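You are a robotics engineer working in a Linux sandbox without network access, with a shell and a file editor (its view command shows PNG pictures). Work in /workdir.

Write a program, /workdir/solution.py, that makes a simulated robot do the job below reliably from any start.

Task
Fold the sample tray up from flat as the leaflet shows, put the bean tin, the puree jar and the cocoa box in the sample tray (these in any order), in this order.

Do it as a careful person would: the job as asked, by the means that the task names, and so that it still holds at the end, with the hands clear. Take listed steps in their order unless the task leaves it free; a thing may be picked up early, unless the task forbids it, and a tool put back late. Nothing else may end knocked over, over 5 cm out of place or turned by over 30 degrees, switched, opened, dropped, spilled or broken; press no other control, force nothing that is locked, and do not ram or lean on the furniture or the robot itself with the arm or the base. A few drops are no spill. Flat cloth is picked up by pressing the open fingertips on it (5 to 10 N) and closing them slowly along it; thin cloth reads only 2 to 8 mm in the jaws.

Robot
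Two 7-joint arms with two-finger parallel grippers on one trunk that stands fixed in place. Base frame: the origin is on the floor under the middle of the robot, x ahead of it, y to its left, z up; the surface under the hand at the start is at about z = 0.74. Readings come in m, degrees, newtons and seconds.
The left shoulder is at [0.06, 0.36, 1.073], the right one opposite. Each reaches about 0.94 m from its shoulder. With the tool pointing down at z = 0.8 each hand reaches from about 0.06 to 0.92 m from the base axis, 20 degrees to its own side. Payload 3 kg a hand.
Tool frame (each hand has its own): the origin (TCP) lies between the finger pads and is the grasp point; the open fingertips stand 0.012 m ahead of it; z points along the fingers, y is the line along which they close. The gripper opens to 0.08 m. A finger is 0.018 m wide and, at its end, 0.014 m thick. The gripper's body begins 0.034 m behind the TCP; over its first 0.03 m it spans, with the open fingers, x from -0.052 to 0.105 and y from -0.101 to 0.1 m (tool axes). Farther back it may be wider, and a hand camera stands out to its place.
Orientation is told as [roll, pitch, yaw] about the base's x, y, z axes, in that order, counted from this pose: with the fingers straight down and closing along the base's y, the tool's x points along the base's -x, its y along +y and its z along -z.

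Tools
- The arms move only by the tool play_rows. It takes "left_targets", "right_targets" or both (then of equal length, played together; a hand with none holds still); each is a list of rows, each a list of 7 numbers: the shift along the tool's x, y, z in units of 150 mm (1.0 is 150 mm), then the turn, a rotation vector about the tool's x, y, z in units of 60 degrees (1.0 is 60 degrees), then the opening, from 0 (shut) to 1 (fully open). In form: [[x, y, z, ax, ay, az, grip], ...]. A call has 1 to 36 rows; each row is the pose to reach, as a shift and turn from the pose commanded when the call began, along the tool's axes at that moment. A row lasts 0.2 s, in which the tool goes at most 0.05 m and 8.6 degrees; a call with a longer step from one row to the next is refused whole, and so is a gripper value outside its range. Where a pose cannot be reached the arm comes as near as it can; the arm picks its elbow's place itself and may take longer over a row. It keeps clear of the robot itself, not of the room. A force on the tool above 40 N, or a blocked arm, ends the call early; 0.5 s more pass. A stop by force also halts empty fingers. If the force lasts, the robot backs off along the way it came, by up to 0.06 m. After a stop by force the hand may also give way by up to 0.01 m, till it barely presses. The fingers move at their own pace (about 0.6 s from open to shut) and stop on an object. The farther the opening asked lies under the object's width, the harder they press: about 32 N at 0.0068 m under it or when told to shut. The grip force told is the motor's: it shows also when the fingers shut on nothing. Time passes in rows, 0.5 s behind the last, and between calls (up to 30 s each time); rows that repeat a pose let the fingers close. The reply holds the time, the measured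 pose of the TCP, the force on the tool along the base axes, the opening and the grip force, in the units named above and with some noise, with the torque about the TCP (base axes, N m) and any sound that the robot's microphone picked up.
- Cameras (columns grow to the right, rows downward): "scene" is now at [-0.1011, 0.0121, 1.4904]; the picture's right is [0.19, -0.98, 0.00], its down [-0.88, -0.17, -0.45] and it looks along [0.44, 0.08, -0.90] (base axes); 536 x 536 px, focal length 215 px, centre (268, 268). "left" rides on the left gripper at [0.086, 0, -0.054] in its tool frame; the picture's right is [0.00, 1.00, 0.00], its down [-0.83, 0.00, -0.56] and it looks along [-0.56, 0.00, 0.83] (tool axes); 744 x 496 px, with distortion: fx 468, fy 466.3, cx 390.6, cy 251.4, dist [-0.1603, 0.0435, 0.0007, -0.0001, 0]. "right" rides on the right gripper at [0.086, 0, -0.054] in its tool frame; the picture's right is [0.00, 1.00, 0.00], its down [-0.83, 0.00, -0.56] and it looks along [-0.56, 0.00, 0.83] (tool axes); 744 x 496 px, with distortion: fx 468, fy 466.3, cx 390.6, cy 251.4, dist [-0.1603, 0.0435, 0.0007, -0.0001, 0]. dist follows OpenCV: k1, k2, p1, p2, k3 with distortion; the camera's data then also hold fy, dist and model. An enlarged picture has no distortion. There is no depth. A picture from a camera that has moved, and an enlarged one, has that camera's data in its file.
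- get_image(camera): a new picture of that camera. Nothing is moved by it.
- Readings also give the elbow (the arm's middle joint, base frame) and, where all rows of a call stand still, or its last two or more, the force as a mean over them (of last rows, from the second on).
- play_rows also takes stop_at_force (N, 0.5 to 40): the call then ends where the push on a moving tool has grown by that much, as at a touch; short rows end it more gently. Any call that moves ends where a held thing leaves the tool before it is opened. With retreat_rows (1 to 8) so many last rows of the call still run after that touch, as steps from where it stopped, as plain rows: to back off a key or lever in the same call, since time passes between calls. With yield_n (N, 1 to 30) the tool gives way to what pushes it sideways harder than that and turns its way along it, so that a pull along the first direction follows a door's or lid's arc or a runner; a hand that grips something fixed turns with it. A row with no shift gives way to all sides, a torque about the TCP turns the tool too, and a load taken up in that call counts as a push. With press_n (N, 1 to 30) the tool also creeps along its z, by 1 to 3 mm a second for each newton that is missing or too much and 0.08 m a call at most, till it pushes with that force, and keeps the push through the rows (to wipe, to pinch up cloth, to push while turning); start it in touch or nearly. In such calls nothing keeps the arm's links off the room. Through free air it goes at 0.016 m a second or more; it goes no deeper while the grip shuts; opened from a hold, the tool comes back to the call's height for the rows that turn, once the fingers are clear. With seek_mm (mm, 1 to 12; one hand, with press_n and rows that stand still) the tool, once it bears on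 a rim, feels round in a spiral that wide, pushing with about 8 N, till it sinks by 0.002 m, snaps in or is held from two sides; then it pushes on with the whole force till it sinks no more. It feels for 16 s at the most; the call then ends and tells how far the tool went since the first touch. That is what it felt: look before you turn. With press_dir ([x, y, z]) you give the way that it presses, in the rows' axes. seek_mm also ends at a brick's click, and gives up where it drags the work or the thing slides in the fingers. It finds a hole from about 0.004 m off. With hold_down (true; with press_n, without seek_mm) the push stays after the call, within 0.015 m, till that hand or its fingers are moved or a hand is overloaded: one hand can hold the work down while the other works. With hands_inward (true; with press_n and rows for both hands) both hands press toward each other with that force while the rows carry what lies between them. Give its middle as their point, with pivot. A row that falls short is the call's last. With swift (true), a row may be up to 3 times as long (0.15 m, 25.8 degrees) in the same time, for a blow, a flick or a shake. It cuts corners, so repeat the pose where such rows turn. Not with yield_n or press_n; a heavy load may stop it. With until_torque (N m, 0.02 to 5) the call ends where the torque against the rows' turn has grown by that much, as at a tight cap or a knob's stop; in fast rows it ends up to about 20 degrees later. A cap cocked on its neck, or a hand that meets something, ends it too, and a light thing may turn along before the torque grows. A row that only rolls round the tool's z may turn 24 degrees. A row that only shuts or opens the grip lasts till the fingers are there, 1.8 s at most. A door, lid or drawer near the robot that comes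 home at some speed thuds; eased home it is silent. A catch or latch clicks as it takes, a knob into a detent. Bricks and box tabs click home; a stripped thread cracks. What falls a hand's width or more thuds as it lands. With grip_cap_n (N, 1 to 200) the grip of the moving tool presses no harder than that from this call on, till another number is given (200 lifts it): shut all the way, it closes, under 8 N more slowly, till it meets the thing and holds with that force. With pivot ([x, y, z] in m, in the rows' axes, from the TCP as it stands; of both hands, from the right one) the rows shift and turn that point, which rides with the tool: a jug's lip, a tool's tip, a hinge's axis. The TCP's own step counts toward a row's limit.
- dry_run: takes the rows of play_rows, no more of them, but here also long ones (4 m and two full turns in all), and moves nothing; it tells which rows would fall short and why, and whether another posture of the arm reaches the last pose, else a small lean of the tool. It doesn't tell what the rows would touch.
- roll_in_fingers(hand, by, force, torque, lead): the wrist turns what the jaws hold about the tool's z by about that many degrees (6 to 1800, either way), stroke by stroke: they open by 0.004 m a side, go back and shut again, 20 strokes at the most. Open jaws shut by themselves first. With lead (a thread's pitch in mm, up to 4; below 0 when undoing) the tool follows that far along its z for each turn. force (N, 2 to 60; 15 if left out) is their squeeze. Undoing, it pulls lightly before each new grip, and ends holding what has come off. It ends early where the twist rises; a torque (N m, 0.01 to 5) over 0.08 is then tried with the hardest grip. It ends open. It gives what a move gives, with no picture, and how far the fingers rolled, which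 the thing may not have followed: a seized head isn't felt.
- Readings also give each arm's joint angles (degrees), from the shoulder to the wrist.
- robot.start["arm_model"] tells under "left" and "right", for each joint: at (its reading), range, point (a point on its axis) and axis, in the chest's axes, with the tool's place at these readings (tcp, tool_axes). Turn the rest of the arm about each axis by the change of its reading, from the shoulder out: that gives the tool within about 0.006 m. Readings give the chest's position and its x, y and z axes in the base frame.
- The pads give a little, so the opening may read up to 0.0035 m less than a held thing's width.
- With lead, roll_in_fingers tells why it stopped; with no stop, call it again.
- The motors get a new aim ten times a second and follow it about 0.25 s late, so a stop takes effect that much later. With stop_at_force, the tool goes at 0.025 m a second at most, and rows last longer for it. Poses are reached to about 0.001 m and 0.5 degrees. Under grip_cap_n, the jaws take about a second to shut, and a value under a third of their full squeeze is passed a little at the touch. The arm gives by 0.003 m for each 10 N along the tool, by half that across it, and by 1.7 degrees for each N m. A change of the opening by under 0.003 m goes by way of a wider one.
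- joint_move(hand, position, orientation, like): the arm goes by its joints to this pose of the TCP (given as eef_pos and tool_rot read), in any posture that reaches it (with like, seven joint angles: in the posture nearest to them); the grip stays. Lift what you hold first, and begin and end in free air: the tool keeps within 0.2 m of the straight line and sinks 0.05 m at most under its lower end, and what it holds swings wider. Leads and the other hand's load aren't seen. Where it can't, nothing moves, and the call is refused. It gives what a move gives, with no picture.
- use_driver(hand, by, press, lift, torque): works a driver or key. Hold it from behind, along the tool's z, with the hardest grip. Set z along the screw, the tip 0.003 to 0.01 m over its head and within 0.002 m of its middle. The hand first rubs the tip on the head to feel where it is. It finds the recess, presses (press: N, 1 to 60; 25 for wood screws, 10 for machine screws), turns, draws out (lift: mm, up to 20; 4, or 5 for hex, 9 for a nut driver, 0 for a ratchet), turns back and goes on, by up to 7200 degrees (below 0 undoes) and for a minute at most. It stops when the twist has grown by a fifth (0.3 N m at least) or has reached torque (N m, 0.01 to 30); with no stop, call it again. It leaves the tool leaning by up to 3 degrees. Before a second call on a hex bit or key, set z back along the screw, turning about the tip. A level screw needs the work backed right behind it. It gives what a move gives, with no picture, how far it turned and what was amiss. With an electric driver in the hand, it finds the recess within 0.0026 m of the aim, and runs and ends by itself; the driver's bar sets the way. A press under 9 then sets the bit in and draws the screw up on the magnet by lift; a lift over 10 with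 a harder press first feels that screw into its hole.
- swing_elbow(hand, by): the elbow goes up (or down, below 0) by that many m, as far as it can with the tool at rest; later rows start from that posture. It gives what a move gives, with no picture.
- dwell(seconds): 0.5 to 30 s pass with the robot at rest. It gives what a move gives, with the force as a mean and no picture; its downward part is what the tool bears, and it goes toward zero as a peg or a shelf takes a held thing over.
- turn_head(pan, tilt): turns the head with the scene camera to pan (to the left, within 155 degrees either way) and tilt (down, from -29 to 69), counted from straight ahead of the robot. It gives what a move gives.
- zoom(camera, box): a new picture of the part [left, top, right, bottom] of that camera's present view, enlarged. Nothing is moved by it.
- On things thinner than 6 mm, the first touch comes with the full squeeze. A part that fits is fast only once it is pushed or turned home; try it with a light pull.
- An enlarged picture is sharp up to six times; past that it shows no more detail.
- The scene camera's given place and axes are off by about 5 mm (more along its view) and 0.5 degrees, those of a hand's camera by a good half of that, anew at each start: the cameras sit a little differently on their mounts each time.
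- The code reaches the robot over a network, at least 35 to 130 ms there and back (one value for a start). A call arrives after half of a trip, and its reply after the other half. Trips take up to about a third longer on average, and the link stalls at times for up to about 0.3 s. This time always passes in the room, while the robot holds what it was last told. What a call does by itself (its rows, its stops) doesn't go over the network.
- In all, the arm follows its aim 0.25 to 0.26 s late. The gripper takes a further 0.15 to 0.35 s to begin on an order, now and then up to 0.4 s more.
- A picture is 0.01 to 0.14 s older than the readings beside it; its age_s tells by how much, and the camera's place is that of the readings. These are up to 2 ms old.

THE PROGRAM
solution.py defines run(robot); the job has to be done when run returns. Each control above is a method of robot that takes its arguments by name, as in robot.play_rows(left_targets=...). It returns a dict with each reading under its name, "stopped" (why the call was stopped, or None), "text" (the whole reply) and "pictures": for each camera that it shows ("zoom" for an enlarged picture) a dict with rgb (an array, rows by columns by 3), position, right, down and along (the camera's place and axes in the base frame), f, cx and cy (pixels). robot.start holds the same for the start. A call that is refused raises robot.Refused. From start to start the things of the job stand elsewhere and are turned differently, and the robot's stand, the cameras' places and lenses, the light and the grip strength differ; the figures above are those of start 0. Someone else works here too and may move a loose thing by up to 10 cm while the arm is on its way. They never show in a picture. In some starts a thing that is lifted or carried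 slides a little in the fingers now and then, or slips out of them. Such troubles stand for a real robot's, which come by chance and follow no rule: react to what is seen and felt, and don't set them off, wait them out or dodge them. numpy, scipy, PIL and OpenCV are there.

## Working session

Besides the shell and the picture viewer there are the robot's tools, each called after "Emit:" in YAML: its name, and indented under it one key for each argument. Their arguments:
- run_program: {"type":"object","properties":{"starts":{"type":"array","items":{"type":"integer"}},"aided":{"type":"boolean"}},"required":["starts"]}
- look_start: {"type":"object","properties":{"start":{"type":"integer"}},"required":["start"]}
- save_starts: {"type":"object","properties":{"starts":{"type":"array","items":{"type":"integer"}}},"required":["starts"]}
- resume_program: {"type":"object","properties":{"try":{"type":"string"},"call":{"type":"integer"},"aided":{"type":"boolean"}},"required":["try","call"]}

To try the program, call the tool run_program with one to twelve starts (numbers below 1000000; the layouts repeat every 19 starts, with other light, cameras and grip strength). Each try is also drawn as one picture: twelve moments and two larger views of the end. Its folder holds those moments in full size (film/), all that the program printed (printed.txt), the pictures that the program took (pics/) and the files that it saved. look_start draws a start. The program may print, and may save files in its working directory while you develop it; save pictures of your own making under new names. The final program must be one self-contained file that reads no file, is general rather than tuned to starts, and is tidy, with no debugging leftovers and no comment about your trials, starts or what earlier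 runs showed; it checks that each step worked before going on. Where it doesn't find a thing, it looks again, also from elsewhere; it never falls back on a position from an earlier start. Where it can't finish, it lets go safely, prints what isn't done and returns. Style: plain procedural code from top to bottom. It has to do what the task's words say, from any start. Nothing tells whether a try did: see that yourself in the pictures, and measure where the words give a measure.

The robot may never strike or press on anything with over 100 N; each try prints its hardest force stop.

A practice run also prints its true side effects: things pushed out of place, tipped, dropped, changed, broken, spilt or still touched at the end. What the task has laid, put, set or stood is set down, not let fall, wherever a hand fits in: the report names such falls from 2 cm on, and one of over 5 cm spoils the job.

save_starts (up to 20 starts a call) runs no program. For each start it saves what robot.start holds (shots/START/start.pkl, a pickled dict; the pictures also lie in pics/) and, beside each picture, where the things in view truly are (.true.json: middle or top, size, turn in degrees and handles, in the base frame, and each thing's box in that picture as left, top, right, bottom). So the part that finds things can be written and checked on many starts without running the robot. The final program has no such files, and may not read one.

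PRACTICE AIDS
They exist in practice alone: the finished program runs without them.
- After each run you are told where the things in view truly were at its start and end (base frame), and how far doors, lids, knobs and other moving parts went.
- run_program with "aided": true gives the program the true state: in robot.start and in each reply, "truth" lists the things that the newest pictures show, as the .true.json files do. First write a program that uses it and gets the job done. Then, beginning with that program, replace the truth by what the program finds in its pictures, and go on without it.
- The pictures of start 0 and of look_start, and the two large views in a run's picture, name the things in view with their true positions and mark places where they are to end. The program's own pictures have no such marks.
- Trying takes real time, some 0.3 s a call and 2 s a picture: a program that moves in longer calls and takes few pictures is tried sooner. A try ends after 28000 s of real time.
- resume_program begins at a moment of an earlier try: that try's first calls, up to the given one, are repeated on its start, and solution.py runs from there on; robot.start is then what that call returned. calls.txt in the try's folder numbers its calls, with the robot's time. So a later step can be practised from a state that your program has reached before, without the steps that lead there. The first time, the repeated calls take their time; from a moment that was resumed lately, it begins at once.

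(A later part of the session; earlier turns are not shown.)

```bash
cd /workdir; cat src/d_job.py | head -420
```

```text
# ---------------------------------------------------------------- looking over the table

def survey(bot):
    """Find the tray, the table and the things with the head camera, from other angles if need be."""
    park(bot)
    tray, bot.things = None, {}
    missing = [name for name in THINGS if name not in bot.packed]
    for pan, tilt in ((0, 50), (15, 58), (-15, 58)):
        if (pan, tilt) != bot.head:
            note(bot, bot.robot.turn_head(pan=pan, tilt=tilt))
            bot.head = (pan, tilt)
        wide = look(bot, "scene")
        tray = find_tray(wide, bot.folds) if tray is None else tray
        if tray is None:
            continue
        bot.table = bot.table or find_table(wide, tray)
        views = []
        for y in (400, 0, -400):
            middle = project(wide, to_world(bot.table.edge, (230, y, 0)))
            box = np.clip([*(middle - 85), *(middle + 85)], 0, min(wide.teal.shape) - 1).astype(int)
            views.append(prepare(bot.robot.zoom(camera="scene", box=box.tolist())["pictures"]["zoom"]))
        found = {name: find_thing(name, views, bot.table.top) for name in missing}
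        bot.things.update({name: frame for name, frame in found.items() if frame is not None})
        missing = [name for name in missing if name not in bot.things]
        if not missing:
            break
    if tray is None:
        raise Trouble("the tray is not found")
    # A place measured from close by is the better one for as long as the head camera agrees with it.
    if (abs(tray - bot.tray) > (12, 12, 3)).any():
        bot.tray = tray


def inspect(bot):
    """Measure the tray's place and the angles of its loose creases from above, with the left hand's camera."""
    for _ in range(3):
        pose = pose_in(bot.tray, -50, 15, 310, 0, 1, tilt=25)
        pose[:3] -= orientation(pose[3], pose[4]) @ TIPS_TO_CAMERA
        travel(bot, {"left": pose, "right": PARKED["right"]})
        view = look(bot, "left")
        fit = fit_tray(view, bot.tray, bot.folds, bot.loose, close=True)
        if fit is None:
            survey(bot)
            continue
        moved = np.linalg.norm(fit[0][:2] - bot.tray[:2])
        bot.tray, bot.folds = fit
        if moved < 40:
            return view
    raise Trouble("the tray is not recognised from above")


# ---------------------------------------------------------------- moving the things

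GRASP_HEIGHT = 20
GRIP = 25


def hand_for(frame):
    return "left" if frame[1] > 0 else "right"


def lean_for(frame):
    """How far a hand has to lean, back or forward, to reach a place."""
    distance = np.linalg.norm(frame[:2] - SHOULDERS[hand_for(frame)])
    return 20 if distance < NEAREST else -15 if distance > FARTHEST else 0


def grasp_yaw(bot, name):
    """The hand's yaw that leaves the fingers and the palm the most room."""
    frame, thing = bot.things[name], THINGS[name]
    yaws = np.arange(-90, 91, 15) if thing.length == thing.width else wrap(frame[2] + np.array([0, 90]), 180)
    if lean_for(frame):
        outward = frame[:2] - SHOULDERS[hand_for(frame)]
        yaws = yaws[abs(yaws - np.degrees(np.arctan2(outward[1], outward[0]))) <= 45]

    def room(yaw):
        hand = (frame[0], frame[1], yaw)
        body = to_world(hand, [(24, 100), (24, -100), (-24, 100), (-24, -100), (65, 0), (-105, 30), (-105, -30)])
        gaps = [35, distance_to_area(body, bot.table.edge, bot.table.depth + 15, 2000, *bot.table.leaflet).min()]
        gaps += [distance_to_area(other[:2], hand, -9, 9, -54, 54) - 30
                 for other_name, other in bot.things.items() if other_name != name]
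        if bot.folds[NEAR] > 20:
            fingers = to_world(hand, [(0, 47), (0, -47)])
            gaps.append(abs(distance_to_area(fingers, bot.tray, -68, 68, -105, 105)).min() - 12)
        return min(gaps) - 0.02 * abs(yaw)

    return max(yaws, key=room)


def grasp(bot, name, hand):
    """Close a hand on a thing, after a last look at it from just above."""
    # Glare may hide a thing from one viewpoint.
    for dx, dy, height in ((0, 0, 160), (40, 0, 200), (0, -70 * SIDES[hand], 180), (0, 0, 140), (40, 0, 200)):
        frame, yaw = bot.things[name], grasp_yaw(bot, name)
        above = to_world((frame[0], frame[1], yaw), (dx, 0, height)) + (0, dy, 0)
        travel(bot, {hand: np.array([*above, yaw, lean_for(frame), 1])})
        near = np.linalg.norm(grid(PLAN_XS, PLAN_YS, 0)[..., :2] - frame[:2], axis=2) < 160
        seen = find_thing(name, [look(bot, hand)], near & (bot.table.top > 0))
        if seen is not None:
            bot.things[name] = seen
            if np.linalg.norm(seen[:2] - frame[:2]) < 25:
                break
    else:
        raise Trouble(f"the {name} is not below the hand")
    thing = THINGS[name]
    if thing.length != thing.width:
        yaw += wrap(seen[2] - yaw, 90)
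    lean = bot.aim[hand][4]
    play(bot, {hand: [pose_in((seen[0], seen[1], yaw), -12 * sin(lean), 0, 75, 0, 1, lean)]})
    if play(bot, {hand: [shifted(bot, hand, dz=GRASP_HEIGHT - 75)]}, 5, stop_at_force=6):
        raise Trouble(f"the fingers met something beside the {name}")
    play(bot, {hand: [shifted(bot, hand, grip=0)]}, rest=7, grip_cap_n=GRIP)
    if not thing.width - 8 < finger_gap(bot, hand) < thing.length + 4:
        play(bot, {hand: [shifted(bot, hand, grip=1)]}, rest=4)
        raise Trouble(f"the {name} is not in the fingers")


def lower(bot, hand):
    """Lower what a hand holds until it stands. True if that is at about the height of the table."""
    fast = GRASP_HEIGHT + 12 - bot.aim[hand][2]
    if fast > -1 or not play(bot, {hand: [shifted(bot, hand, dz=fast)]}, 4, 0, stop_at_force=5):
        play(bot, {hand: [shifted(bot, hand, dz=GRASP_HEIGHT - 4 - bot.aim[hand][2])]}, 1.2, stop_at_force=3.5)
    return bot.aim[hand][2] < GRASP_HEIGHT + 28


def carry(bot, name, hand, goal):
    """Take a held thing to a frame, just above the table while the way is clear, and lower it there."""
    width = finger_gap(bot, hand)
    low = shifted(bot, hand, dz=max(GRASP_HEIGHT + 10 - bot.aim[hand][2], 0))
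    way = np.linspace(low, [goal[0], goal[1], low[2], goal[2], low[4], 0], 40)
    clear = np.linalg.norm(way[:, :2] - SHOULDERS[hand], axis=1) > NEAREST - 3 * abs(low[4])
    for other, frame in bot.things.items():
        clear &= (other == name) | (np.linalg.norm(way[:, :2] - frame[:2], axis=1) > 82)
    if bot.folds[NEAR] > 20:
        length = END_CREASE if all(bot.folds["outer", end] == 90 for end in ENDS) else KNEE
        clear &= distance_to_area(way, bot.tray, -85, 85, -length, length) > 60
    path = [low, way[-1]]
    if not clear.all():
        foot = way[max(clear.argmin() - 1, 0)]
        up, over = foot.copy(), way[-1].copy()
        up[2] = over[2] = GRASP_HEIGHT + 78
        path = [low, foot, up, detour(hand, up, over), over]
    for part in (path[:2], path[2:]):
        if part:
            play(bot, {hand: part}, 20, 1)
        if finger_gap(bot, hand) < width - 12:
            raise Trouble(f"the {name} has slipped from the fingers")
    if not lower(bot, hand):
        raise Trouble(f"something is in the way under the {name}")


def move_thing(bot, name, hand, goal):
    """Set a held thing down at a frame; if that fails, set it down where it came from."""
    start = bot.aim[hand][[0, 1, 3]]
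    try:
        carry(bot, name, hand, goal)
    except Trouble:
        if finger_gap(bot, hand) > 20:
            carry(bot, name, hand, start)
        raise
    finally:
        let_go(bot)


def let_go(bot):
    """Open the hands and draw them up from what they hold: an end wall, or a thing, which is lowered first."""
    for hand in SIDES:
        gap, height, grip = finger_gap(bot, hand), bot.aim[hand][2], bot.aim[hand][5]
        if grip == 0 and gap > 20:
            if height > GRASP_HEIGHT + 28:
                lower(bot, hand)
            opening = min((gap + 18) / 80, 1)
        elif grip < 1 and gap > 0.7 and height < 55:
            opening = 1
        else:
            continue
        play(bot, {hand: [shifted(bot, hand, grip=opening)]}, rest=5, grip_cap_n=GRIP)
        play(bot, {hand: [shifted(bot, hand, dz=55)]}, 15, 0)


def work_room(points, frames):
    """How far points are from where the blank and the hands will be, as the blank passes through frames."""
    gaps = []
    for a, b in zip(frames, frames[1:]):
        gaps += [distance_to_area(points, a + (b - a) * t, -123, 123, -225, 225) for t in np.linspace(0, 1, 9)]
        gaps.append(distance_to_area(points, b, -250, 250, -89, -41))
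    gaps.append(distance_to_area(points, frames[-1], -24, 24, -350, 350))
    return np.min(gaps, axis=0)


def put_aside(bot, name, frames):
    """Stand a thing on the nearest bare spot that the folding leaves alone."""
    hand = hand_for(bot.things[name])
    others = [frame[:2] for other, frame in bot.things.items() if other != name]
    spots = grid(PLAN_XS, PLAN_YS, 0)[::5, ::5, :2]
    free = cv2.distanceTransform(bot.table.bare.astype(np.uint8), cv2.DIST_L2, 3)[::5, ::5] * PLAN_STEP > 40
    free &= (work_room(spots, frames) > 68) & (to_frame(bot.table.edge, spots)[..., 0] < bot.table.depth - 70)
    free &= (to_frame(bot.table.edge, spots)[..., 0] > 60) & (spots[..., 1] * SIDES[hand] > 100)
    reach = np.linalg.norm(spots - SHOULDERS[hand], axis=2)
    free &= (reach > NEAREST + 35) & (reach < FARTHEST - 50)
    for other in others:
        free &= np.linalg.norm(spots - other, axis=2) > 100
    if not free.any():
        raise Trouble(f"there is no room to stand the {name} aside")
    spot = min(spots[free], key=lambda point: np.linalg.norm(point - bot.things[name][:2]))
    grasp(bot, name, hand)
    move_thing(bot, name, hand, (*spot, bot.aim[hand][3]))


def make_room(bot, spots=()):
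    """Look over the table and stand aside whatever the blank or the hands would run into."""
    for _ in range(8):
        survey(bot)
        frames = [bot.tray, *(spots or [bot.tray])]
        room = {name: work_room(frame[:2], frames) for name, frame in bot.things.items()}
        name = min(room, key=room.get, default=None)
        if name is None or room[name] > 45:
            return
        try:
            put_aside(bot, name, frames)
        except Trouble as trouble:
            print(f"Standing the {name} aside: {trouble}.")
            let_go(bot)
    raise Trouble("the things could not be cleared from the work area")


# ---------------------------------------------------------------- folding

def folding_spots(table):
    """Where the blank should lie for the near wall, for the far wall, and for the ears and ends.

    The finger needs table under it at the near wall, and the palm room before the leaflet at the
    far one; at the ends the hands must not come too close to their shoulders.
    """
    near = np.clip(table.depth - 290, 165, 200)
    far = np.clip(table.depth - 265, 95, near)
    ends = max(far, min(table.depth - 215, 440 - table.edge[0]))
    return [np.array([*to_world(table.edge, (depth, 0)), table.edge[2]]) for depth in (near, far, ends)]


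def slide(bot, goal):
    """Slide the flat blank over the table under the fingertips of both hands."""
    start = bot.tray
    travel(bot, {hand: pose_in(start, 0, side * 112, 7, 0, 1) for hand, side in SIDES.items()})
    for hand in SIDES:
        touch_down(bot, hand, 1.0)
    places = {hand: to_frame(start, bot.aim[hand][:3])[:2] for hand in SIDES}
    length = np.linalg.norm(goal[:2] - start[:2]) + 2 * abs(goal[2] - start[2])
    for share in [0, 0, *np.linspace(0, 1.03, int(length / 15) + 2)]:
        heights = {hand: bot.aim[hand][2] - np.clip((9 - force(bot, hand)[2]) / 5, -1.5, 1.5) for hand in SIDES}
        frame = start + (goal - start) * share
        play(bot, {hand: [pose_in(frame, *places[hand], heights[hand], 0, 1)] for hand in SIDES}, 1.3, 2)
    play(bot, {hand: [shifted(bot, hand, dz=30)] for hand in SIDES}, 10, 0)


def drag(bot, goal):
    """Draw the blank over the table by its standing near wall."""
    inspect(bot)
    x = -WALL_CREASE - 38 * cos(bot.folds[NEAR])
    travel(bot, {"left": PARKED["left"], "right": pose_in(bot.tray, x, 0, 70, 90, 0.6)})
    if play(bot, {"right": [shifted(bot, "right", dz=-44)]}, 5, stop_at_force=5):
        raise Trouble("the fingers met something beside the near wall")
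    play(bot, {"right": [shifted(bot, "right", grip=0)]}, rest=7, grip_cap_n=GRIP)
    if finger_gap(bot, "right") < 0.7:
        raise Trouble("the near wall is not in the fingers")
    play(bot, {"right": [shifted(bot, "right", dz=1.5), pose_in(goal, x, 0, 27.5, 90, 0)]}, 5, 2)
    play(bot, {"right": [shifted(bot, "right", grip=0.6)]}, rest=4)
    play(bot, {"right": [shifted(bot, "right", dz=50)]}, 15, 0)


def bring_blank(bot, spots):
    """Bring the blank to the first of the spots, with the way to all of them cleared."""
    for _ in range(6):
        make_room(bot, spots)
        dx, dy, turn = abs(bot.tray - spots[0])
        if dx < 12 and dy < 30 and turn < 4:
            return
        try:
            (drag if bot.folds[NEAR] > 70 else slide)(bot, spots[0])
        except Trouble as trouble:
            print(f"Moving the blank: {trouble}.")
            let_go(bot)
    raise Trouble("the blank could not be slid to a free spot")


def end_pose(bot, hand, y, z, grip):
    """A pose on the tray's axis at a hand's own end, with the fingers closing along the tray."""
    return pose_in(bot.tray, 0, SIDES[hand] * y, z, 0, grip)


def over_walls(bot, hand):
    """Where a hand waits with its palm just over the tops of both long walls."""
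    return pose_in(bot.tray, 0, SIDES[hand] * 68, 22, -90 * SIDES[hand], 0)


def hold_tray(bot, hand):
    """Hold the tray down: with the fingertips on the flat card, or with the palm on both long walls."""
    if bot.aim[hand][5] == 1:
        touch_down(bot, hand, 1.0)
    elif not play(bot, {hand: [shifted(bot, hand, dz=5 - bot.aim[hand][2])]}, 1.0, 0, stop_at_force=3):
        raise Trouble("the palm did not find the long walls")
    bear_down(bot, hand, 22)


def finger_back(bot, hand, inward):
    """In the tray's frame, the lower edge of the shut fingers' side that faces inward."""
    tips, axes = measured(bot, hand)
    lead = np.sign(axes[:, 1] @ to_world((0, 0, bot.tray[2]), inward))
    return to_frame(bot.tray, tips + lead * FINGER * axes[:, 1])


def meet_edge(bot, hand, inward, ground):
    """Creep along the table until the fingers bear on the card's edge."""
    for _ in range(36):
        height = finger_back(bot, hand, inward)[2] - ground
        dx, dy, _ = inward * 0.6 * (height < 1)
        dz = 0.3 * (force(bot, hand)[2] > 1.5) - 0.4 * (height > 0.6)
        play(bot, {hand: [shifted(bot, hand, dx, dy, dz)]}, rest=2)
        push = -force(bot, hand) @ inward - 0.8 * max(force(bot, hand)[2], 0)
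        if push > 3.6 and finger_back(bot, hand, inward)[2] < ground + 0.8:
            return
    raise Trouble("the fingers did not meet the card's edge")


def lift_panel(bot, hand, holder, inward, edge):
    """From just off a flat panel's edge, pin the tray and push the edge up until the panel stands upright."""
    touch_down(bot, hand)
    ground = finger_back(bot, hand, inward)[2]
    play(bot, {hand: [shifted(bot, hand, dz=1.5)]}, rest=3)
    hold_tray(bot, holder)
    spare = -finger_back(bot, hand, inward) @ inward - edge - 4
    play(bot, {hand: [shifted(bot, hand, *inward * spare)]}, 2, 0)
    meet_edge(bot, hand, inward, ground)
    error = np.clip(finger_back(bot, hand, inward) @ inward + edge, -5, 5)
    bot.tray = np.array([*to_world(bot.tray, inward[:2] * error), bot.tray[2]])
    path = []
    for angle in (*np.arange(1, 10, 1.5), *np.arange(11, 84, 3)):
        # The shrinking radius takes the fingers under the panel.
        radius = np.interp(angle, [0, 15, 45, 60, 75, 90], [57, 55, 53.5, 51, 47, 45])
        path.append(shifted(bot, hand, *inward[:2] * (57 - radius * cos(angle)), radius * sin(angle)))
    play(bot, {hand: path}, rest=2)


def crease_long_wall(bot, side, peak):
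    """While the left hand pins the base, the right lifts a long wall and bends it well past upright."""
    def finger(x, z):
        return pose_in(bot.tray, side * (x + FINGER), -65, z, 90, 0)

    def arc(start, stop):
        return [finger(67 + 45 * cos(angle), 1 + 45 * sin(angle)) for angle in np.linspace(start, stop, 12)]

    edge, flat = WALL_CREASE + WALL_HEIGHT, bot.folds[side] < 25
    travel(bot, {"left": end_pose(bot, "left", 108, 7, 1), "right": finger(edge + 11, 6 if flat else 12)})
    if flat:
        lift_panel(bot, "right", "left", np.array([-side, 0, 0]), edge)
    else:
        hold_tray(bot, "left")
        play(bot, {"right": arc(20, 85)}, 6, 0)
    play(bot, {"right": arc(90, peak)}, rest=0)
    note(bot, bot.robot.dwell(seconds=12))
    play(bot, {"right": arc(peak, 65)}, rest=0)


def next_peak(bot, crease):
    """How far to bend a crease: farther than last time if it has sprung back too far since."""
    if crease not in bot.peaks:
        bot.peaks[crease] = 149
    elif bot.folds[crease] > 55:
        bot.peaks[crease] = min(bot.peaks[crease] + 88 - bot.folds[crease], 163)
    return bot.peaks[crease]


def raise_long_wall(bot, side):
    """One go at a long wall. True if it then stands."""
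    bring_blank(bot, folding_spots(bot.table)[side == FAR:])
    inspect(bot)
    if bot.folds[side] < 80:
        crease_long_wall(bot, side, next_peak(bot, side))
        inspect(bot)
    return bot.folds[side] >= 80


def crease_ear(bot, hand, side, peak):
    """Push an ear round its crease with the shut fingers, well past square."""
    end = SIDES[hand]

    def finger(angle, z=36):
        radius = np.interp(angle, [40, 85], [48, 40])
        x = WALL_CREASE + 0.5 - radius * sin(angle) + cos(angle) + FINGER * np.clip(5 * cos(angle), -1, 1)
        y = EAR_CREASE + radius * cos(angle) + sin(angle) + 9 * np.clip(5 * sin(angle), -1, 1)
        return pose_in(bot.tray, side * x, end * y, z, -90 * end, 0)

    start = max(bot.folds[side, end] - 40, min(bot.folds[side, end] - 18, -22))
    travel(bot, {hand: finger(start)})
    play(bot, {hand: [finger(angle) for angle in np.linspace(start, peak, 35)]}, 8, 0)
    note(bot, bot.robot.dwell(seconds=12))
    play(bot, {hand: [finger(angle) for angle in np.linspace(peak, 70, 10)] + [finger(70, 85)]}, 25, 0)


def fold_ears(bot, hand, holder):
    """One go at the two ears at a hand's end. True if both then stay square."""
    end = SIDES[hand]
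    ears = [(FAR, end), (NEAR, end)]
    bot.loose += [ear for ear in ears if ear not in bot.loose]
    make_room(bot)
    inspect(bot)
    if any(bot.folds[ear] < 81 for ear in ears):
        travel(bot, {holder: over_walls(bot, holder), hand: pose_in(bot.tray, 0, end * 170, TRAVEL_HEIGHT, -90 * end, 0)})
        hold_tray(bot, holder)
        for ear in ears:
            if bot.folds[ear] < 81:
                crease_ear(bot, hand, ear[0], next_peak(bot, ear))
        inspect(bot)
    return all(bot.folds[ear] >= 81 for ear in ears)


def roll_end(bot, hand, holder):
    """Lift an end's inner wall, push the outer wall up with it, and roll it over the ears between the fingers."""
    def finger(y, z, grip):
        return end_pose(bot, hand, y + FINGER + 40 * grip, z, grip)
```

```bash
cd /workdir; sed -n 416,620p src/d_job.py; cat dev/wrap.py; cat dev/r4.py
```

```text
def roll_end(bot, hand, holder):
    """Lift an end's inner wall, push the outer wall up with it, and roll it over the ears between the fingers."""
    def finger(y, z, grip):
        return end_pose(bot, hand, y + FINGER + 40 * grip, z, grip)

    end = SIDES[hand]
    slope = bot.folds["outer", end] + bot.folds["inner", end]
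    first = finger(FLAP_EDGE + 11, 6 if slope < 25 else 12, 0) if slope < 85 else finger(200, 56, 1)
    travel(bot, {holder: over_walls(bot, holder), hand: first})
    if slope < 25:
        lift_panel(bot, hand, holder, np.array([0, -end, 0]), FLAP_EDGE)
    else:
        hold_tray(bot, holder)
    if 25 <= slope < 85:
        play(bot, {hand: [finger(166 + 42 * cos(angle), 42 * sin(angle), 0) for angle in range(20, 81, 5)]}, 5, 0)
    if slope < 85:
        play(bot, {hand: [finger(173, 40, grip) for grip in np.linspace(0, 1, 15)]}, rest=3)
        arc = [finger(END_CREASE + 77 * cos(angle), 1.5 + 77 * sin(angle), 1) for angle in range(33, 130, 3)]
        play(bot, {hand: arc + [finger(52, 55, 1), finger(50, 35, 1)]}, 5, 0)
        closing = zip((30, 26, 24, 23, 22, 22, 22), (0.9, 0.8, 0.68, 0.55, 0.42, 0.3, 0.22))
        play(bot, {hand: [end_pose(bot, hand, 104, z, grip) for z, grip in closing]}, rest=0)
    else:
        # A wall that has been bent before is too limp to pull the outer one up; it is levered over the ears.
        play(bot, {hand: [finger(y, z, 1) for y, z in ((150, 66), (100, 66), (86, 57), (74, 48))]}, 4, 0)
        play(bot, {hand: [finger(74, 48, grip) for grip in np.linspace(1, 0.3, 12)]}, rest=3)
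        play(bot, {hand: [finger(74, 36, 0.3), end_pose(bot, hand, 103, 22, 0.22)]}, 2, 0)


def press_tabs(bot, hand):
    """Squeeze the end wall's leaves together, then press its top down with the palm until both tabs click."""
    for lean in (5.5, 3.5, 7.5, 5.5):
        insist(bot, {hand: [end_pose(bot, hand, 103.7, 22, 0.2)]}, 4, 3)
        for newtons in (10, 20, 35):
            insist(bot, {hand: [end_pose(bot, hand, 103.7, 22, 0)]}, rest=8, grip_cap_n=newtons)
            if finger_gap(bot, hand) < 6.8:
                break
        if finger_gap(bot, hand) < 4:
            raise Trouble("the end wall is not between the fingers")
        # Now the fingers only keep the wall upright: a hard grip or lean would take up the palm's push.
        y, z = 104.0, 14.5
        insist(bot, {hand: [end_pose(bot, hand, 103, 22, 0.13), end_pose(bot, hand, 103, 16.5, 0.13)]}, 2, 3)
        insist(bot, {hand: [end_pose(bot, hand, y, 16.5, 0)]}, rest=12, grip_cap_n=5)
        for _ in range(14):
            if bot.clicks >= 2:
                break
            insist(bot, {hand: [end_pose(bot, hand, y, z, 0)]}, 0.5, 2)
            _, outward, upward = force(bot, hand) * (1, SIDES[hand], 1)
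            y += np.clip((outward - lean) / 10, -0.4, 0.8)
            z -= np.clip((28 - upward) / 8, -1, 1.8)
        insist(bot, {hand: [end_pose(bot, hand, y, measured(bot, hand)[0][2] + 0.5, 0)]}, 2, 2)
        if bot.clicks >= 2:
            return


def close_end(bot, hand, holder):
    """One go at the double wall at a hand's end. True if it then stands by itself, locked by its tabs."""
    end = SIDES[hand]
    outer, inner = ("outer", end), ("inner", end)
    if outer in bot.loose:
        make_room(bot)
        inspect(bot)
    elif fold_ears(bot, hand, holder):
        bot.loose = [crease for crease in bot.loose if crease not in ((NEAR, end), (FAR, end))] + [outer, inner]
    else:
        return False
    if bot.folds[outer] < 78:
        bot.clicks = 0
    if bot.clicks < 2:
        roll_end(bot, hand, holder)
        press_tabs(bot, hand)
        let_go(bot)
        inspect(bot)
    if bot.folds[outer] < 78:
        return False
    bot.loose = bot.loose[:-2]
    bot.folds.update({outer: 90, inner: 180, (NEAR, end): 90, (FAR, end): 90})
    return True


# ---------------------------------------------------------------- packing

def look_inside(bot):
    """Note where things stand in the tray."""
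    view = inspect(bot)
    inside = distance_to_area(grid(PLAN_XS, PLAN_YS, 0), bot.tray, -55, 55, -90, 90) < 0
    found = {name: find_thing(name, [view], inside) for name in THINGS}
    bot.packed = {name: frame for name, frame in found.items() if frame is not None}


def footprint(name, frame):
    """Points at the middle and round the rim of a thing."""
    thing, angles = THINGS[name], np.arange(0, 360, 22.5)
    rim = np.stack([cos(angles), sin(angles)], -1)
    if thing.length != thing.width:
        rim /= abs(rim).max(axis=1, keepdims=True)
    return to_world(frame, np.vstack([rim, [0, 0]]) * (thing.width / 2, thing.length / 2))


def free_place(bot, name, hand):
    """A frame in the tray for a held thing: near its usual place, with room for it and for the fingers."""
    thing = THINGS[name]
    gripped = finger_gap(bot, hand) / 2
    across, fingers = (thing.length + thing.width) / 2 - gripped, gripped + 9 + FINGER
    taken = [to_frame(bot.tray, footprint(other, frame)) for other, frame in bot.packed.items()]
    usual_turn = 0 if across > gripped + 8 else -90 * SIDES[hand]

    def score(place):
        corners = to_world(place, [(across, gripped), (-across, gripped), (9, fingers), (-9, fingers),
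                                   (across, -gripped), (-across, -gripped), (9, -fingers), (-9, -fingers)])
        gaps = [7, ((63, 98) - abs(corners)).min()]
        for points in taken:
            gaps.append(distance_to_area(points, place, -across, across, -gripped, gripped).min())
            gaps.append(distance_to_area(points, place, -9, 9, -fingers, fingers).min())
        return min(gaps) - 0.03 * np.hypot(place[0], place[1] - thing.place) - (place[2] != usual_turn)

    x, y, turn = max(((x, y, turn) for x in range(-36, 37, 6) for y in range(-72, 73, 3)
                      for turn in (0, -90 * SIDES[hand])), key=score)
    return (*to_world(bot.tray, (x, y)), bot.tray[2] + turn)


def pack(bot, name):
    """One go at standing a thing in the tray. True if it is then seen there."""
    look_inside(bot)
    if name in bot.packed:
        return True
    survey(bot)
    if name not in bot.things:
        raise Trouble(f"the {name} is not found")
    hand = hand_for(bot.things[name])
    if lean_for(bot.things[name]):
        put_aside(bot, name, [bot.tray, bot.tray])
        return False
    grasp(bot, name, hand)
    move_thing(bot, name, hand, free_place(bot, name, hand))
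    look_inside(bot)
    return name in bot.packed


# ---------------------------------------------------------------- the job

def keep_trying(bot, words, step, *arguments):
    """Repeat a step until it has worked, letting go after each mishap. False if it never does."""
    for _ in range(9):
        try:
            let_go(bot)
            if step(bot, *arguments):
                return True
        except (Trouble, bot.robot.Refused) as trouble:
            print(f"Trying to {words}: {trouble}.")
    print(f"Could not {words}.")
    return False


def get_bearings(bot):
    survey(bot)
    return True


def centre_blank(bot):
    bring_blank(bot, folding_spots(bot.table)[2:])
    return True


def clear_hands(bot):
    park(bot)
    return True


def fold_tray(bot):
    return (keep_trying(bot, "find the blank", get_bearings)
            and keep_trying(bot, "raise the near long wall", raise_long_wall, NEAR)
            and keep_trying(bot, "raise the far long wall", raise_long_wall, FAR)
            and keep_trying(bot, "bring the blank within reach of both hands", centre_blank)
            and keep_trying(bot, "fold the right ears", fold_ears, "right", "left")
            and keep_trying(bot, "fold the left ears", fold_ears, "left", "right")
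            and keep_trying(bot, "lock the right end wall", close_end, "right", "left")
            and keep_trying(bot, "lock the left end wall", close_end, "left", "right"))


def run(robot):
    bot = SimpleNamespace(robot=robot, reading=robot.start, aim={}, origin={}, clicks=0, head=None, table=None,
                          tray=np.zeros(3), folds=dict(FLAT), loose=[NEAR, FAR], peaks={},
                          things={}, packed={})
    for hand in SIDES:
        bot.aim[hand] = np.array([0, 0, 0, 0, 0, 1.0])
        take_measured_pose(bot, hand)
    folded = fold_tray(bot)
    if folded:
        for name in THINGS:
            keep_trying(bot, f"put the {name} in the tray", pack, name)
    keep_trying(bot, "clear the hands", clear_hands)
    undone = ["folding the tray"] * (not folded) + [f"packing the {name}" for name in THINGS if name not in bot.packed]
    print(f"Not done: {', '.join(undone)}." if undone else "The tray is folded, and all three things stand in it.")


# ---- dev wrapper
import sys as _sys, pickle as _pk, traceback as _tb, time as _time
_T0=_time.strftime('%H:%M:%S');_LOG=open('log.txt','w');_S={'n':0,'T':{},'bot':None}
def _log(*a): print(' '.join(str(np.round(x,1).tolist() if isinstance(x,(np.ndarray,float)) else x) for x in a).replace(', ',' '),file=_LOG,flush=True)
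class _Proxy:
    def __init__(s,r): s._r=r;s.start=r.start;s.Refused=r.Refused
    def __getattr__(s,name):
        def f(**k):
            fr=_sys._getframe(1);st=[]
            while fr and fr.f_code.co_name!='run':
                if 'bot' in fr.f_locals:_S['bot']=fr.f_locals['bot']
                st.append(fr.f_code.co_name);fr=fr.f_back
            b=_S['bot'];r=getattr(s._r,name)(**k);_S['n']+=1;m=[f"#{_S['n']}",'<'.join([x for x in st if x not in('play','look','w')][:2])]
            t=r.get('truth')
            if t:
                for x in (t['things'] if isinstance(t,dict) else t):_S['T'][x['name']]=x
            if name in('play_rows','dwell'):
                o=SimpleNamespace(reading=r,tray=b.tray)
                for h in SIDES:
                    if h+'_targets' in k or name=='dwell':m+=[h[0],to_frame(b.tray,measured(o,h)[0]),'F',force(o,h),'g%.1f'%finger_gap(o,h)]
                m+=[l.replace('the force on the tool','F').replace('(the readings are from after the stop); the commanded pose is now the measured one','').split('; the commanded pose now')[0][:200] for l in r['text'].split('\n') if not l.startswith(('t:','left_','right_','chest','head','left joints','right joints','stops so far'))]
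                m.append('t%.0f'%r['t'])
                m.append('j%.0f,%.0f'%(r['left_joint angles'][2],r['right_joint angles'][2]))
            elif name in('swing_elbow','joint_move'):m+=[name,k['hand'],np.array(r[k['hand']+'_joint angles']),r['stopped']]
            else:m+=[name,k.get('camera','')]
            _log(*m);return r
        return f
def _true():
    T=_S['T']
    if 'sample tray' not in T:return ''
    t=T['sample tray'];sh=lambda n:''.join(w[0] for w in n.split()[2:])
    return 'TRUE '+str([round(t['centre'][0]*1e3),round(t['centre'][1]*1e3),t['yaw']%180-90])+' '+' '.join(f"{sh(n)}={t['now']:.0f}" for n,t in sorted(T.items()) if abs(t.get('now',0))>1.5)
def _after(name,fn):
    g=globals()[name]
    def w(*a,**k):
        try:r=g(*a,**k)
        except Exception as e:_log('RAISE',name,e);raise
        fn(r,*a);return r
    globals()[name]=w
def _err(n,f):
    t=_S['T'].get(n)
    return n.split()[1]+' '+('NONE' if f is None else str(np.round(f).astype(int).tolist())+('' if not t else ' e%.0f,%.0f'%(f[0]-t['centre'][0]*1e3,f[1]-t['centre'][1]*1e3)+(',%.0f'%wrap(f[2]-t['yaw']+90,180) if n=='cocoa box' else '')+(' TILT%.0f'%t['tilt'] if t['tilt']>3 else '')))
def _save(b): _pk.dump({k:v for k,v in vars(b).items() if k not in('robot','reading','table')}|{'table':b.table and {k:(np.packbits(v>0) if k in('top','bare') else v) for k,v in vars(b.table).items()}},open(f"state{_S['n']}.pkl",'wb'))
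_after('survey',lambda r,b:(_log('SURVEY',_S['n'],b.tray,*[_err(n,f) for n,f in b.things.items()],'edge',b.table.edge,float(b.table.depth))))
_after('inspect',lambda r,b,*a:(_log('INSPECT',_S['n'],b.tray,[round(float(b.folds[k])) for k in b.loose],_true()),_save(b)))
_after('grasp',lambda r,b,n,h,*a:_log('GRASP',_S['n'],_err(n,b.things[n]),h,'yaw',float(b.aim[h][3]),'gap',finger_gap(b,h)))
for _n in('slide','drag','crease_long_wall','roll_end','press_tabs','move_thing'):_after(_n,lambda r,*a,_n=_n:_log('DONE',_n,_S['n'],r))
_after('look_inside',lambda r,b:_log('INSIDE',*[_err(n,f) for n,f in b.packed.items()]))
_print=print
def print(*a,**k):
    if 'file' in k:_print(*a,**k)
    else:_log('SAY',_S['n'],*a)
_run=run
def run(robot):
    try:
        (globals().get('main') or _run)(_Proxy(robot))
    except Exception:_log('CRASH',_tb.format_exc())
    _log('END',_S['n'],'cpu',_time.process_time(),'wall',_time.strftime('%H:%M:%S'),'from',_T0)
def _resume(robot,st):
    b=SimpleNamespace(**st);b.robot=robot;b.reading=robot.start if 'left_eef_pos' in robot.start else None
    t=dict(b.table)
    for k in('top','bare'):t[k]=np.unpackbits(t[k])[:len(PLAN_XS)*len(PLAN_YS)].reshape(len(PLAN_XS),-1)
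    b.table=SimpleNamespace(**t);_S['bot']=b
    return b
def main(robot):
    bot=_resume(robot,STATE)
    bot.loose=[NEAR,FAR,(FAR,1),(NEAR,1),('outer',-1),('inner',-1)];bot.folds.update({(NEAR,-1):88,(FAR,-1):86})
    keep_trying(bot,'r',close_end,'right','left') and keep_trying(bot,'l',close_end,'left','right')
```

```bash
cd /workdir; ls runs | tail -8; ls runs/047_start25; grep -nE "^(SAY|INSPECT|DONE|RAISE)" runs/047_start25/log.txt | cut -c1-220 | head -60
```

```text
045_start2
046_start2
047_start22
047_start25
047_start27
047_start28
047_start31
047_start34
calls.txt
film
film.png
log.txt
pics
printed.txt
solution.py
state123.pkl
state132.pkl
state167.pkl
state177.pkl
state212.pkl
state222.pkl
state245.pkl
state266.pkl
state275.pkl
state295.pkl
state305.pkl
state417.pkl
state426.pkl
state444.pkl
state461.pkl
state495.pkl
state515.pkl
state536.pkl
state554.pkl
state591.pkl
state94.pkl
25:DONE move_thing 21 None
45:DONE move_thing 38 None
73:DONE slide 64 None
95:DONE slide 84 None
107:INSPECT 94 [420.2 -0.1 -1.5] [0 0] TRUE [418 3 -1.0] 
133:DONE crease_long_wall 119 None
138:INSPECT 123 [423.1 -0.6 -0.5] [22 0] TRUE [421 2 -1.0] fw=15
149:INSPECT 132 [423.6 -0.6 -0.5] [20 0] TRUE [421 2 -1.0] fw=15
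181:DONE crease_long_wall 163 None
186:INSPECT 167 [426.2 -0.6 -0.0] [89 0] TRUE [424 2 0.0] fw=88 lfe=-11 rfe=-11
198:INSPECT 177 [425.7 -0.6 0.2] [90 0] TRUE [424 2 0.0] fw=88 lfe=-11 rfe=-11
229:DONE crease_long_wall 207 None
235:INSPECT 212 [425.5 -0.6 -0.8] [88 90] TRUE [423 1 -1.0] bw=88 fw=88 lbe=-10 lfe=-11 rbe=-10 rfe=-11
247:INSPECT 222 [425.0 -1.1 -0.8] [88 89] TRUE [423 1 -1.0] bw=88 fw=88 lbe=-10 lfe=-11 rbe=-10 rfe=-11
256:DONE drag 230 None
274:INSPECT 245 [443.0 1.4 0.4] [89 88 -10 -12] TRUE [441 3 0.0] bw=88 fw=88 lbe=-10 lfe=-11 rbe=-10 rfe=-11
296:INSPECT 266 [443.0 0.9 0.4] [89 88 88 87] TRUE [441 3 1.0] bw=85 fw=89 lbe=-10 lfe=-11 rbe=88 rfe=86
307:INSPECT 275 [443.0 0.9 0.4] [90 88 88 86 -10 -12] TRUE [441 3 1.0] bw=85 fw=89 lbe=-10 lfe=-11 rbe=88 rfe=86
328:INSPECT 295 [442.0 0.9 0.4] [90 84 88 87 89 90] TRUE [440 4 0.0] bw=82 fw=89 lbe=88 lfe=89 rbe=87 rfe=86
340:INSPECT 305 [442.5 0.9 0.4] [90 86 88 88 88 89] TRUE [440 4 0.0] bw=82 fw=89 lbe=88 lfe=89 rbe=87 rfe=86
370:DONE roll_end 334 None
448:DONE press_tabs 411 None
455:INSPECT 417 [446.0 -3.5 -0.6] [86 86 88 89 52 107] TRUE [443 -1 -1.0] bw=84 fw=86 lbe=88 lfe=88 rbe=87 rfe=86 riw=74 row=52 rwt=38
466:INSPECT 426 [445.5 -3.5 -0.6] [86 87 88 88 51 109] TRUE [443 -1 -1.0] bw=84 fw=86 lbe=88 lfe=88 rbe=87 rfe=86 riw=74 row=52 rwt=38
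475:RAISE roll_end stopped in row 5 (right hand): the force on the tool passed its limit at 44 N (the readings are from after the stop); the commanded pose is now the measured one
476:SAY 434 Trying to lock the right end wall: stopped in row 5 (right hand): the force on the tool passed its limit at 44 N (the readings are from after the stop); the commanded pose is now the measured one.
488:INSPECT 444 [446.1 11.3 0.6] [86 90 87 88 52 108] TRUE [443 14 0.0] bw=88 fw=86 lbe=88 lfe=88 rbe=88 rfe=86 riw=75 row=52 rwt=37
496:RAISE roll_end stopped in row 13 (right hand): the force on the tool passed its limit at 40 N (the readings are from after the stop); the commanded pose is now the measured one
497:SAY 451 Trying to lock the right end wall: stopped in row 13 (right hand): the force on the tool passed its limit at 40 N (the readings are from after the stop); the commanded pose is now the measured one.
509:INSPECT 461 [446.3 21.8 0.5] [88 88 88 90 48 117] TRUE [444 24 0.0] bw=87 fw=88 lbe=88 lfe=88 rbe=89 rfe=87 riw=69 row=52 rwt=46
518:RAISE roll_end stopped in row 5 (right hand): the force on the tool passed its limit at 42 N (the readings are from after the stop); the commanded pose is now the measured one
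519:SAY 469 Trying to lock the right end wall: stopped in row 5 (right hand): the force on the tool passed its limit at 42 N (the readings are from after the stop); the commanded pose is now the measured one.
538:DONE move_thing 485 None
550:INSPECT 495 [446.6 37.9 0.6] [88 90 88 88 46 102] TRUE [444 41 1.0] bw=88 fw=87 lbe=87 lfe=88 rbe=89 rfe=87 riw=74 row=52 rwt=30
560:RAISE roll_end stopped in row 5 (right hand): the force on the tool passed its limit at 45 N (the readings are from after the stop); the commanded pose is now the measured one
561:SAY 504 Trying to lock the right end wall: stopped in row 5 (right hand): the force on the tool passed its limit at 45 N (the readings are from after the stop); the commanded pose is now the measured one.
574:INSPECT 515 [447.9 53.7 1.2] [86 90 88 89 43 118] TRUE [445 56 1.0] bw=88 fw=86 lbe=87 lfe=88 rbe=89 rfe=87 riw=75 row=52 rwt=35
584:RAISE roll_end stopped in row 5 (right hand): the force on the tool passed its limit at 43 N (the readings are from after the stop); the commanded pose is now the measured one
585:SAY 524 Trying to lock the right end wall: stopped in row 5 (right hand): the force on the tool passed its limit at 43 N (the readings are from after the stop); the commanded pose is now the measured one.
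599:INSPECT 536 [448.6 72.5 1.2] [86 90 88 89 42 120] TRUE [447 75 1.0] bw=88 fw=85 lbe=87 lfe=88 rbe=89 rfe=87 riw=75 row=52 rwt=36
607:RAISE roll_end stopped in row 13 (right hand): the force on the tool passed its limit at 40 N (the readings are from after the stop); the commanded pose is now the measured one
608:SAY 543 Trying to lock the right end wall: stopped in row 13 (right hand): the force on the tool passed its limit at 40 N (the readings are from after the stop); the commanded pose is now the measured one.
621:INSPECT 554 [448.8 84.6 1.2] [88 88 88 88 48 105] TRUE [447 87 1.0] bw=87 fw=87 lbe=87 lfe=88 rbe=89 rfe=87 riw=72 row=52 rwt=40
630:RAISE roll_end stopped in row 4 (right hand): the force on the tool passed its limit at 43 N (the readings are from after the stop); the commanded pose is now the measured one
631:SAY 562 Trying to lock the right end wall: stopped in row 4 (right hand): the force on the tool passed its limit at 43 N (the readings are from after the stop); the commanded pose is now the measured one.
653:DONE move_thing 581 None
665:INSPECT 591 [450.3 95.6 1.4] [86 90 86 88 51 110] TRUE [448 99 1.0] bw=88 fw=86 lbe=87 lfe=88 rbe=90 rfe=87 riw=75 row=52 rwt=37
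674:RAISE roll_end stopped in row 5 (right hand): the force on the tool passed its limit at 42 N (the readings are from after the stop); the commanded pose is now the measured one
675:SAY 599 Trying to lock the right end wall: stopped in row 5 (right hand): the force on the tool passed its limit at 42 N (the readings are from after the stop); the commanded pose is now the measured one.
676:SAY 599 Could not lock the right end wall.
681:SAY 603 Not done: folding the tray packing the cocoa box packing the bean tin packing the puree jar.
```

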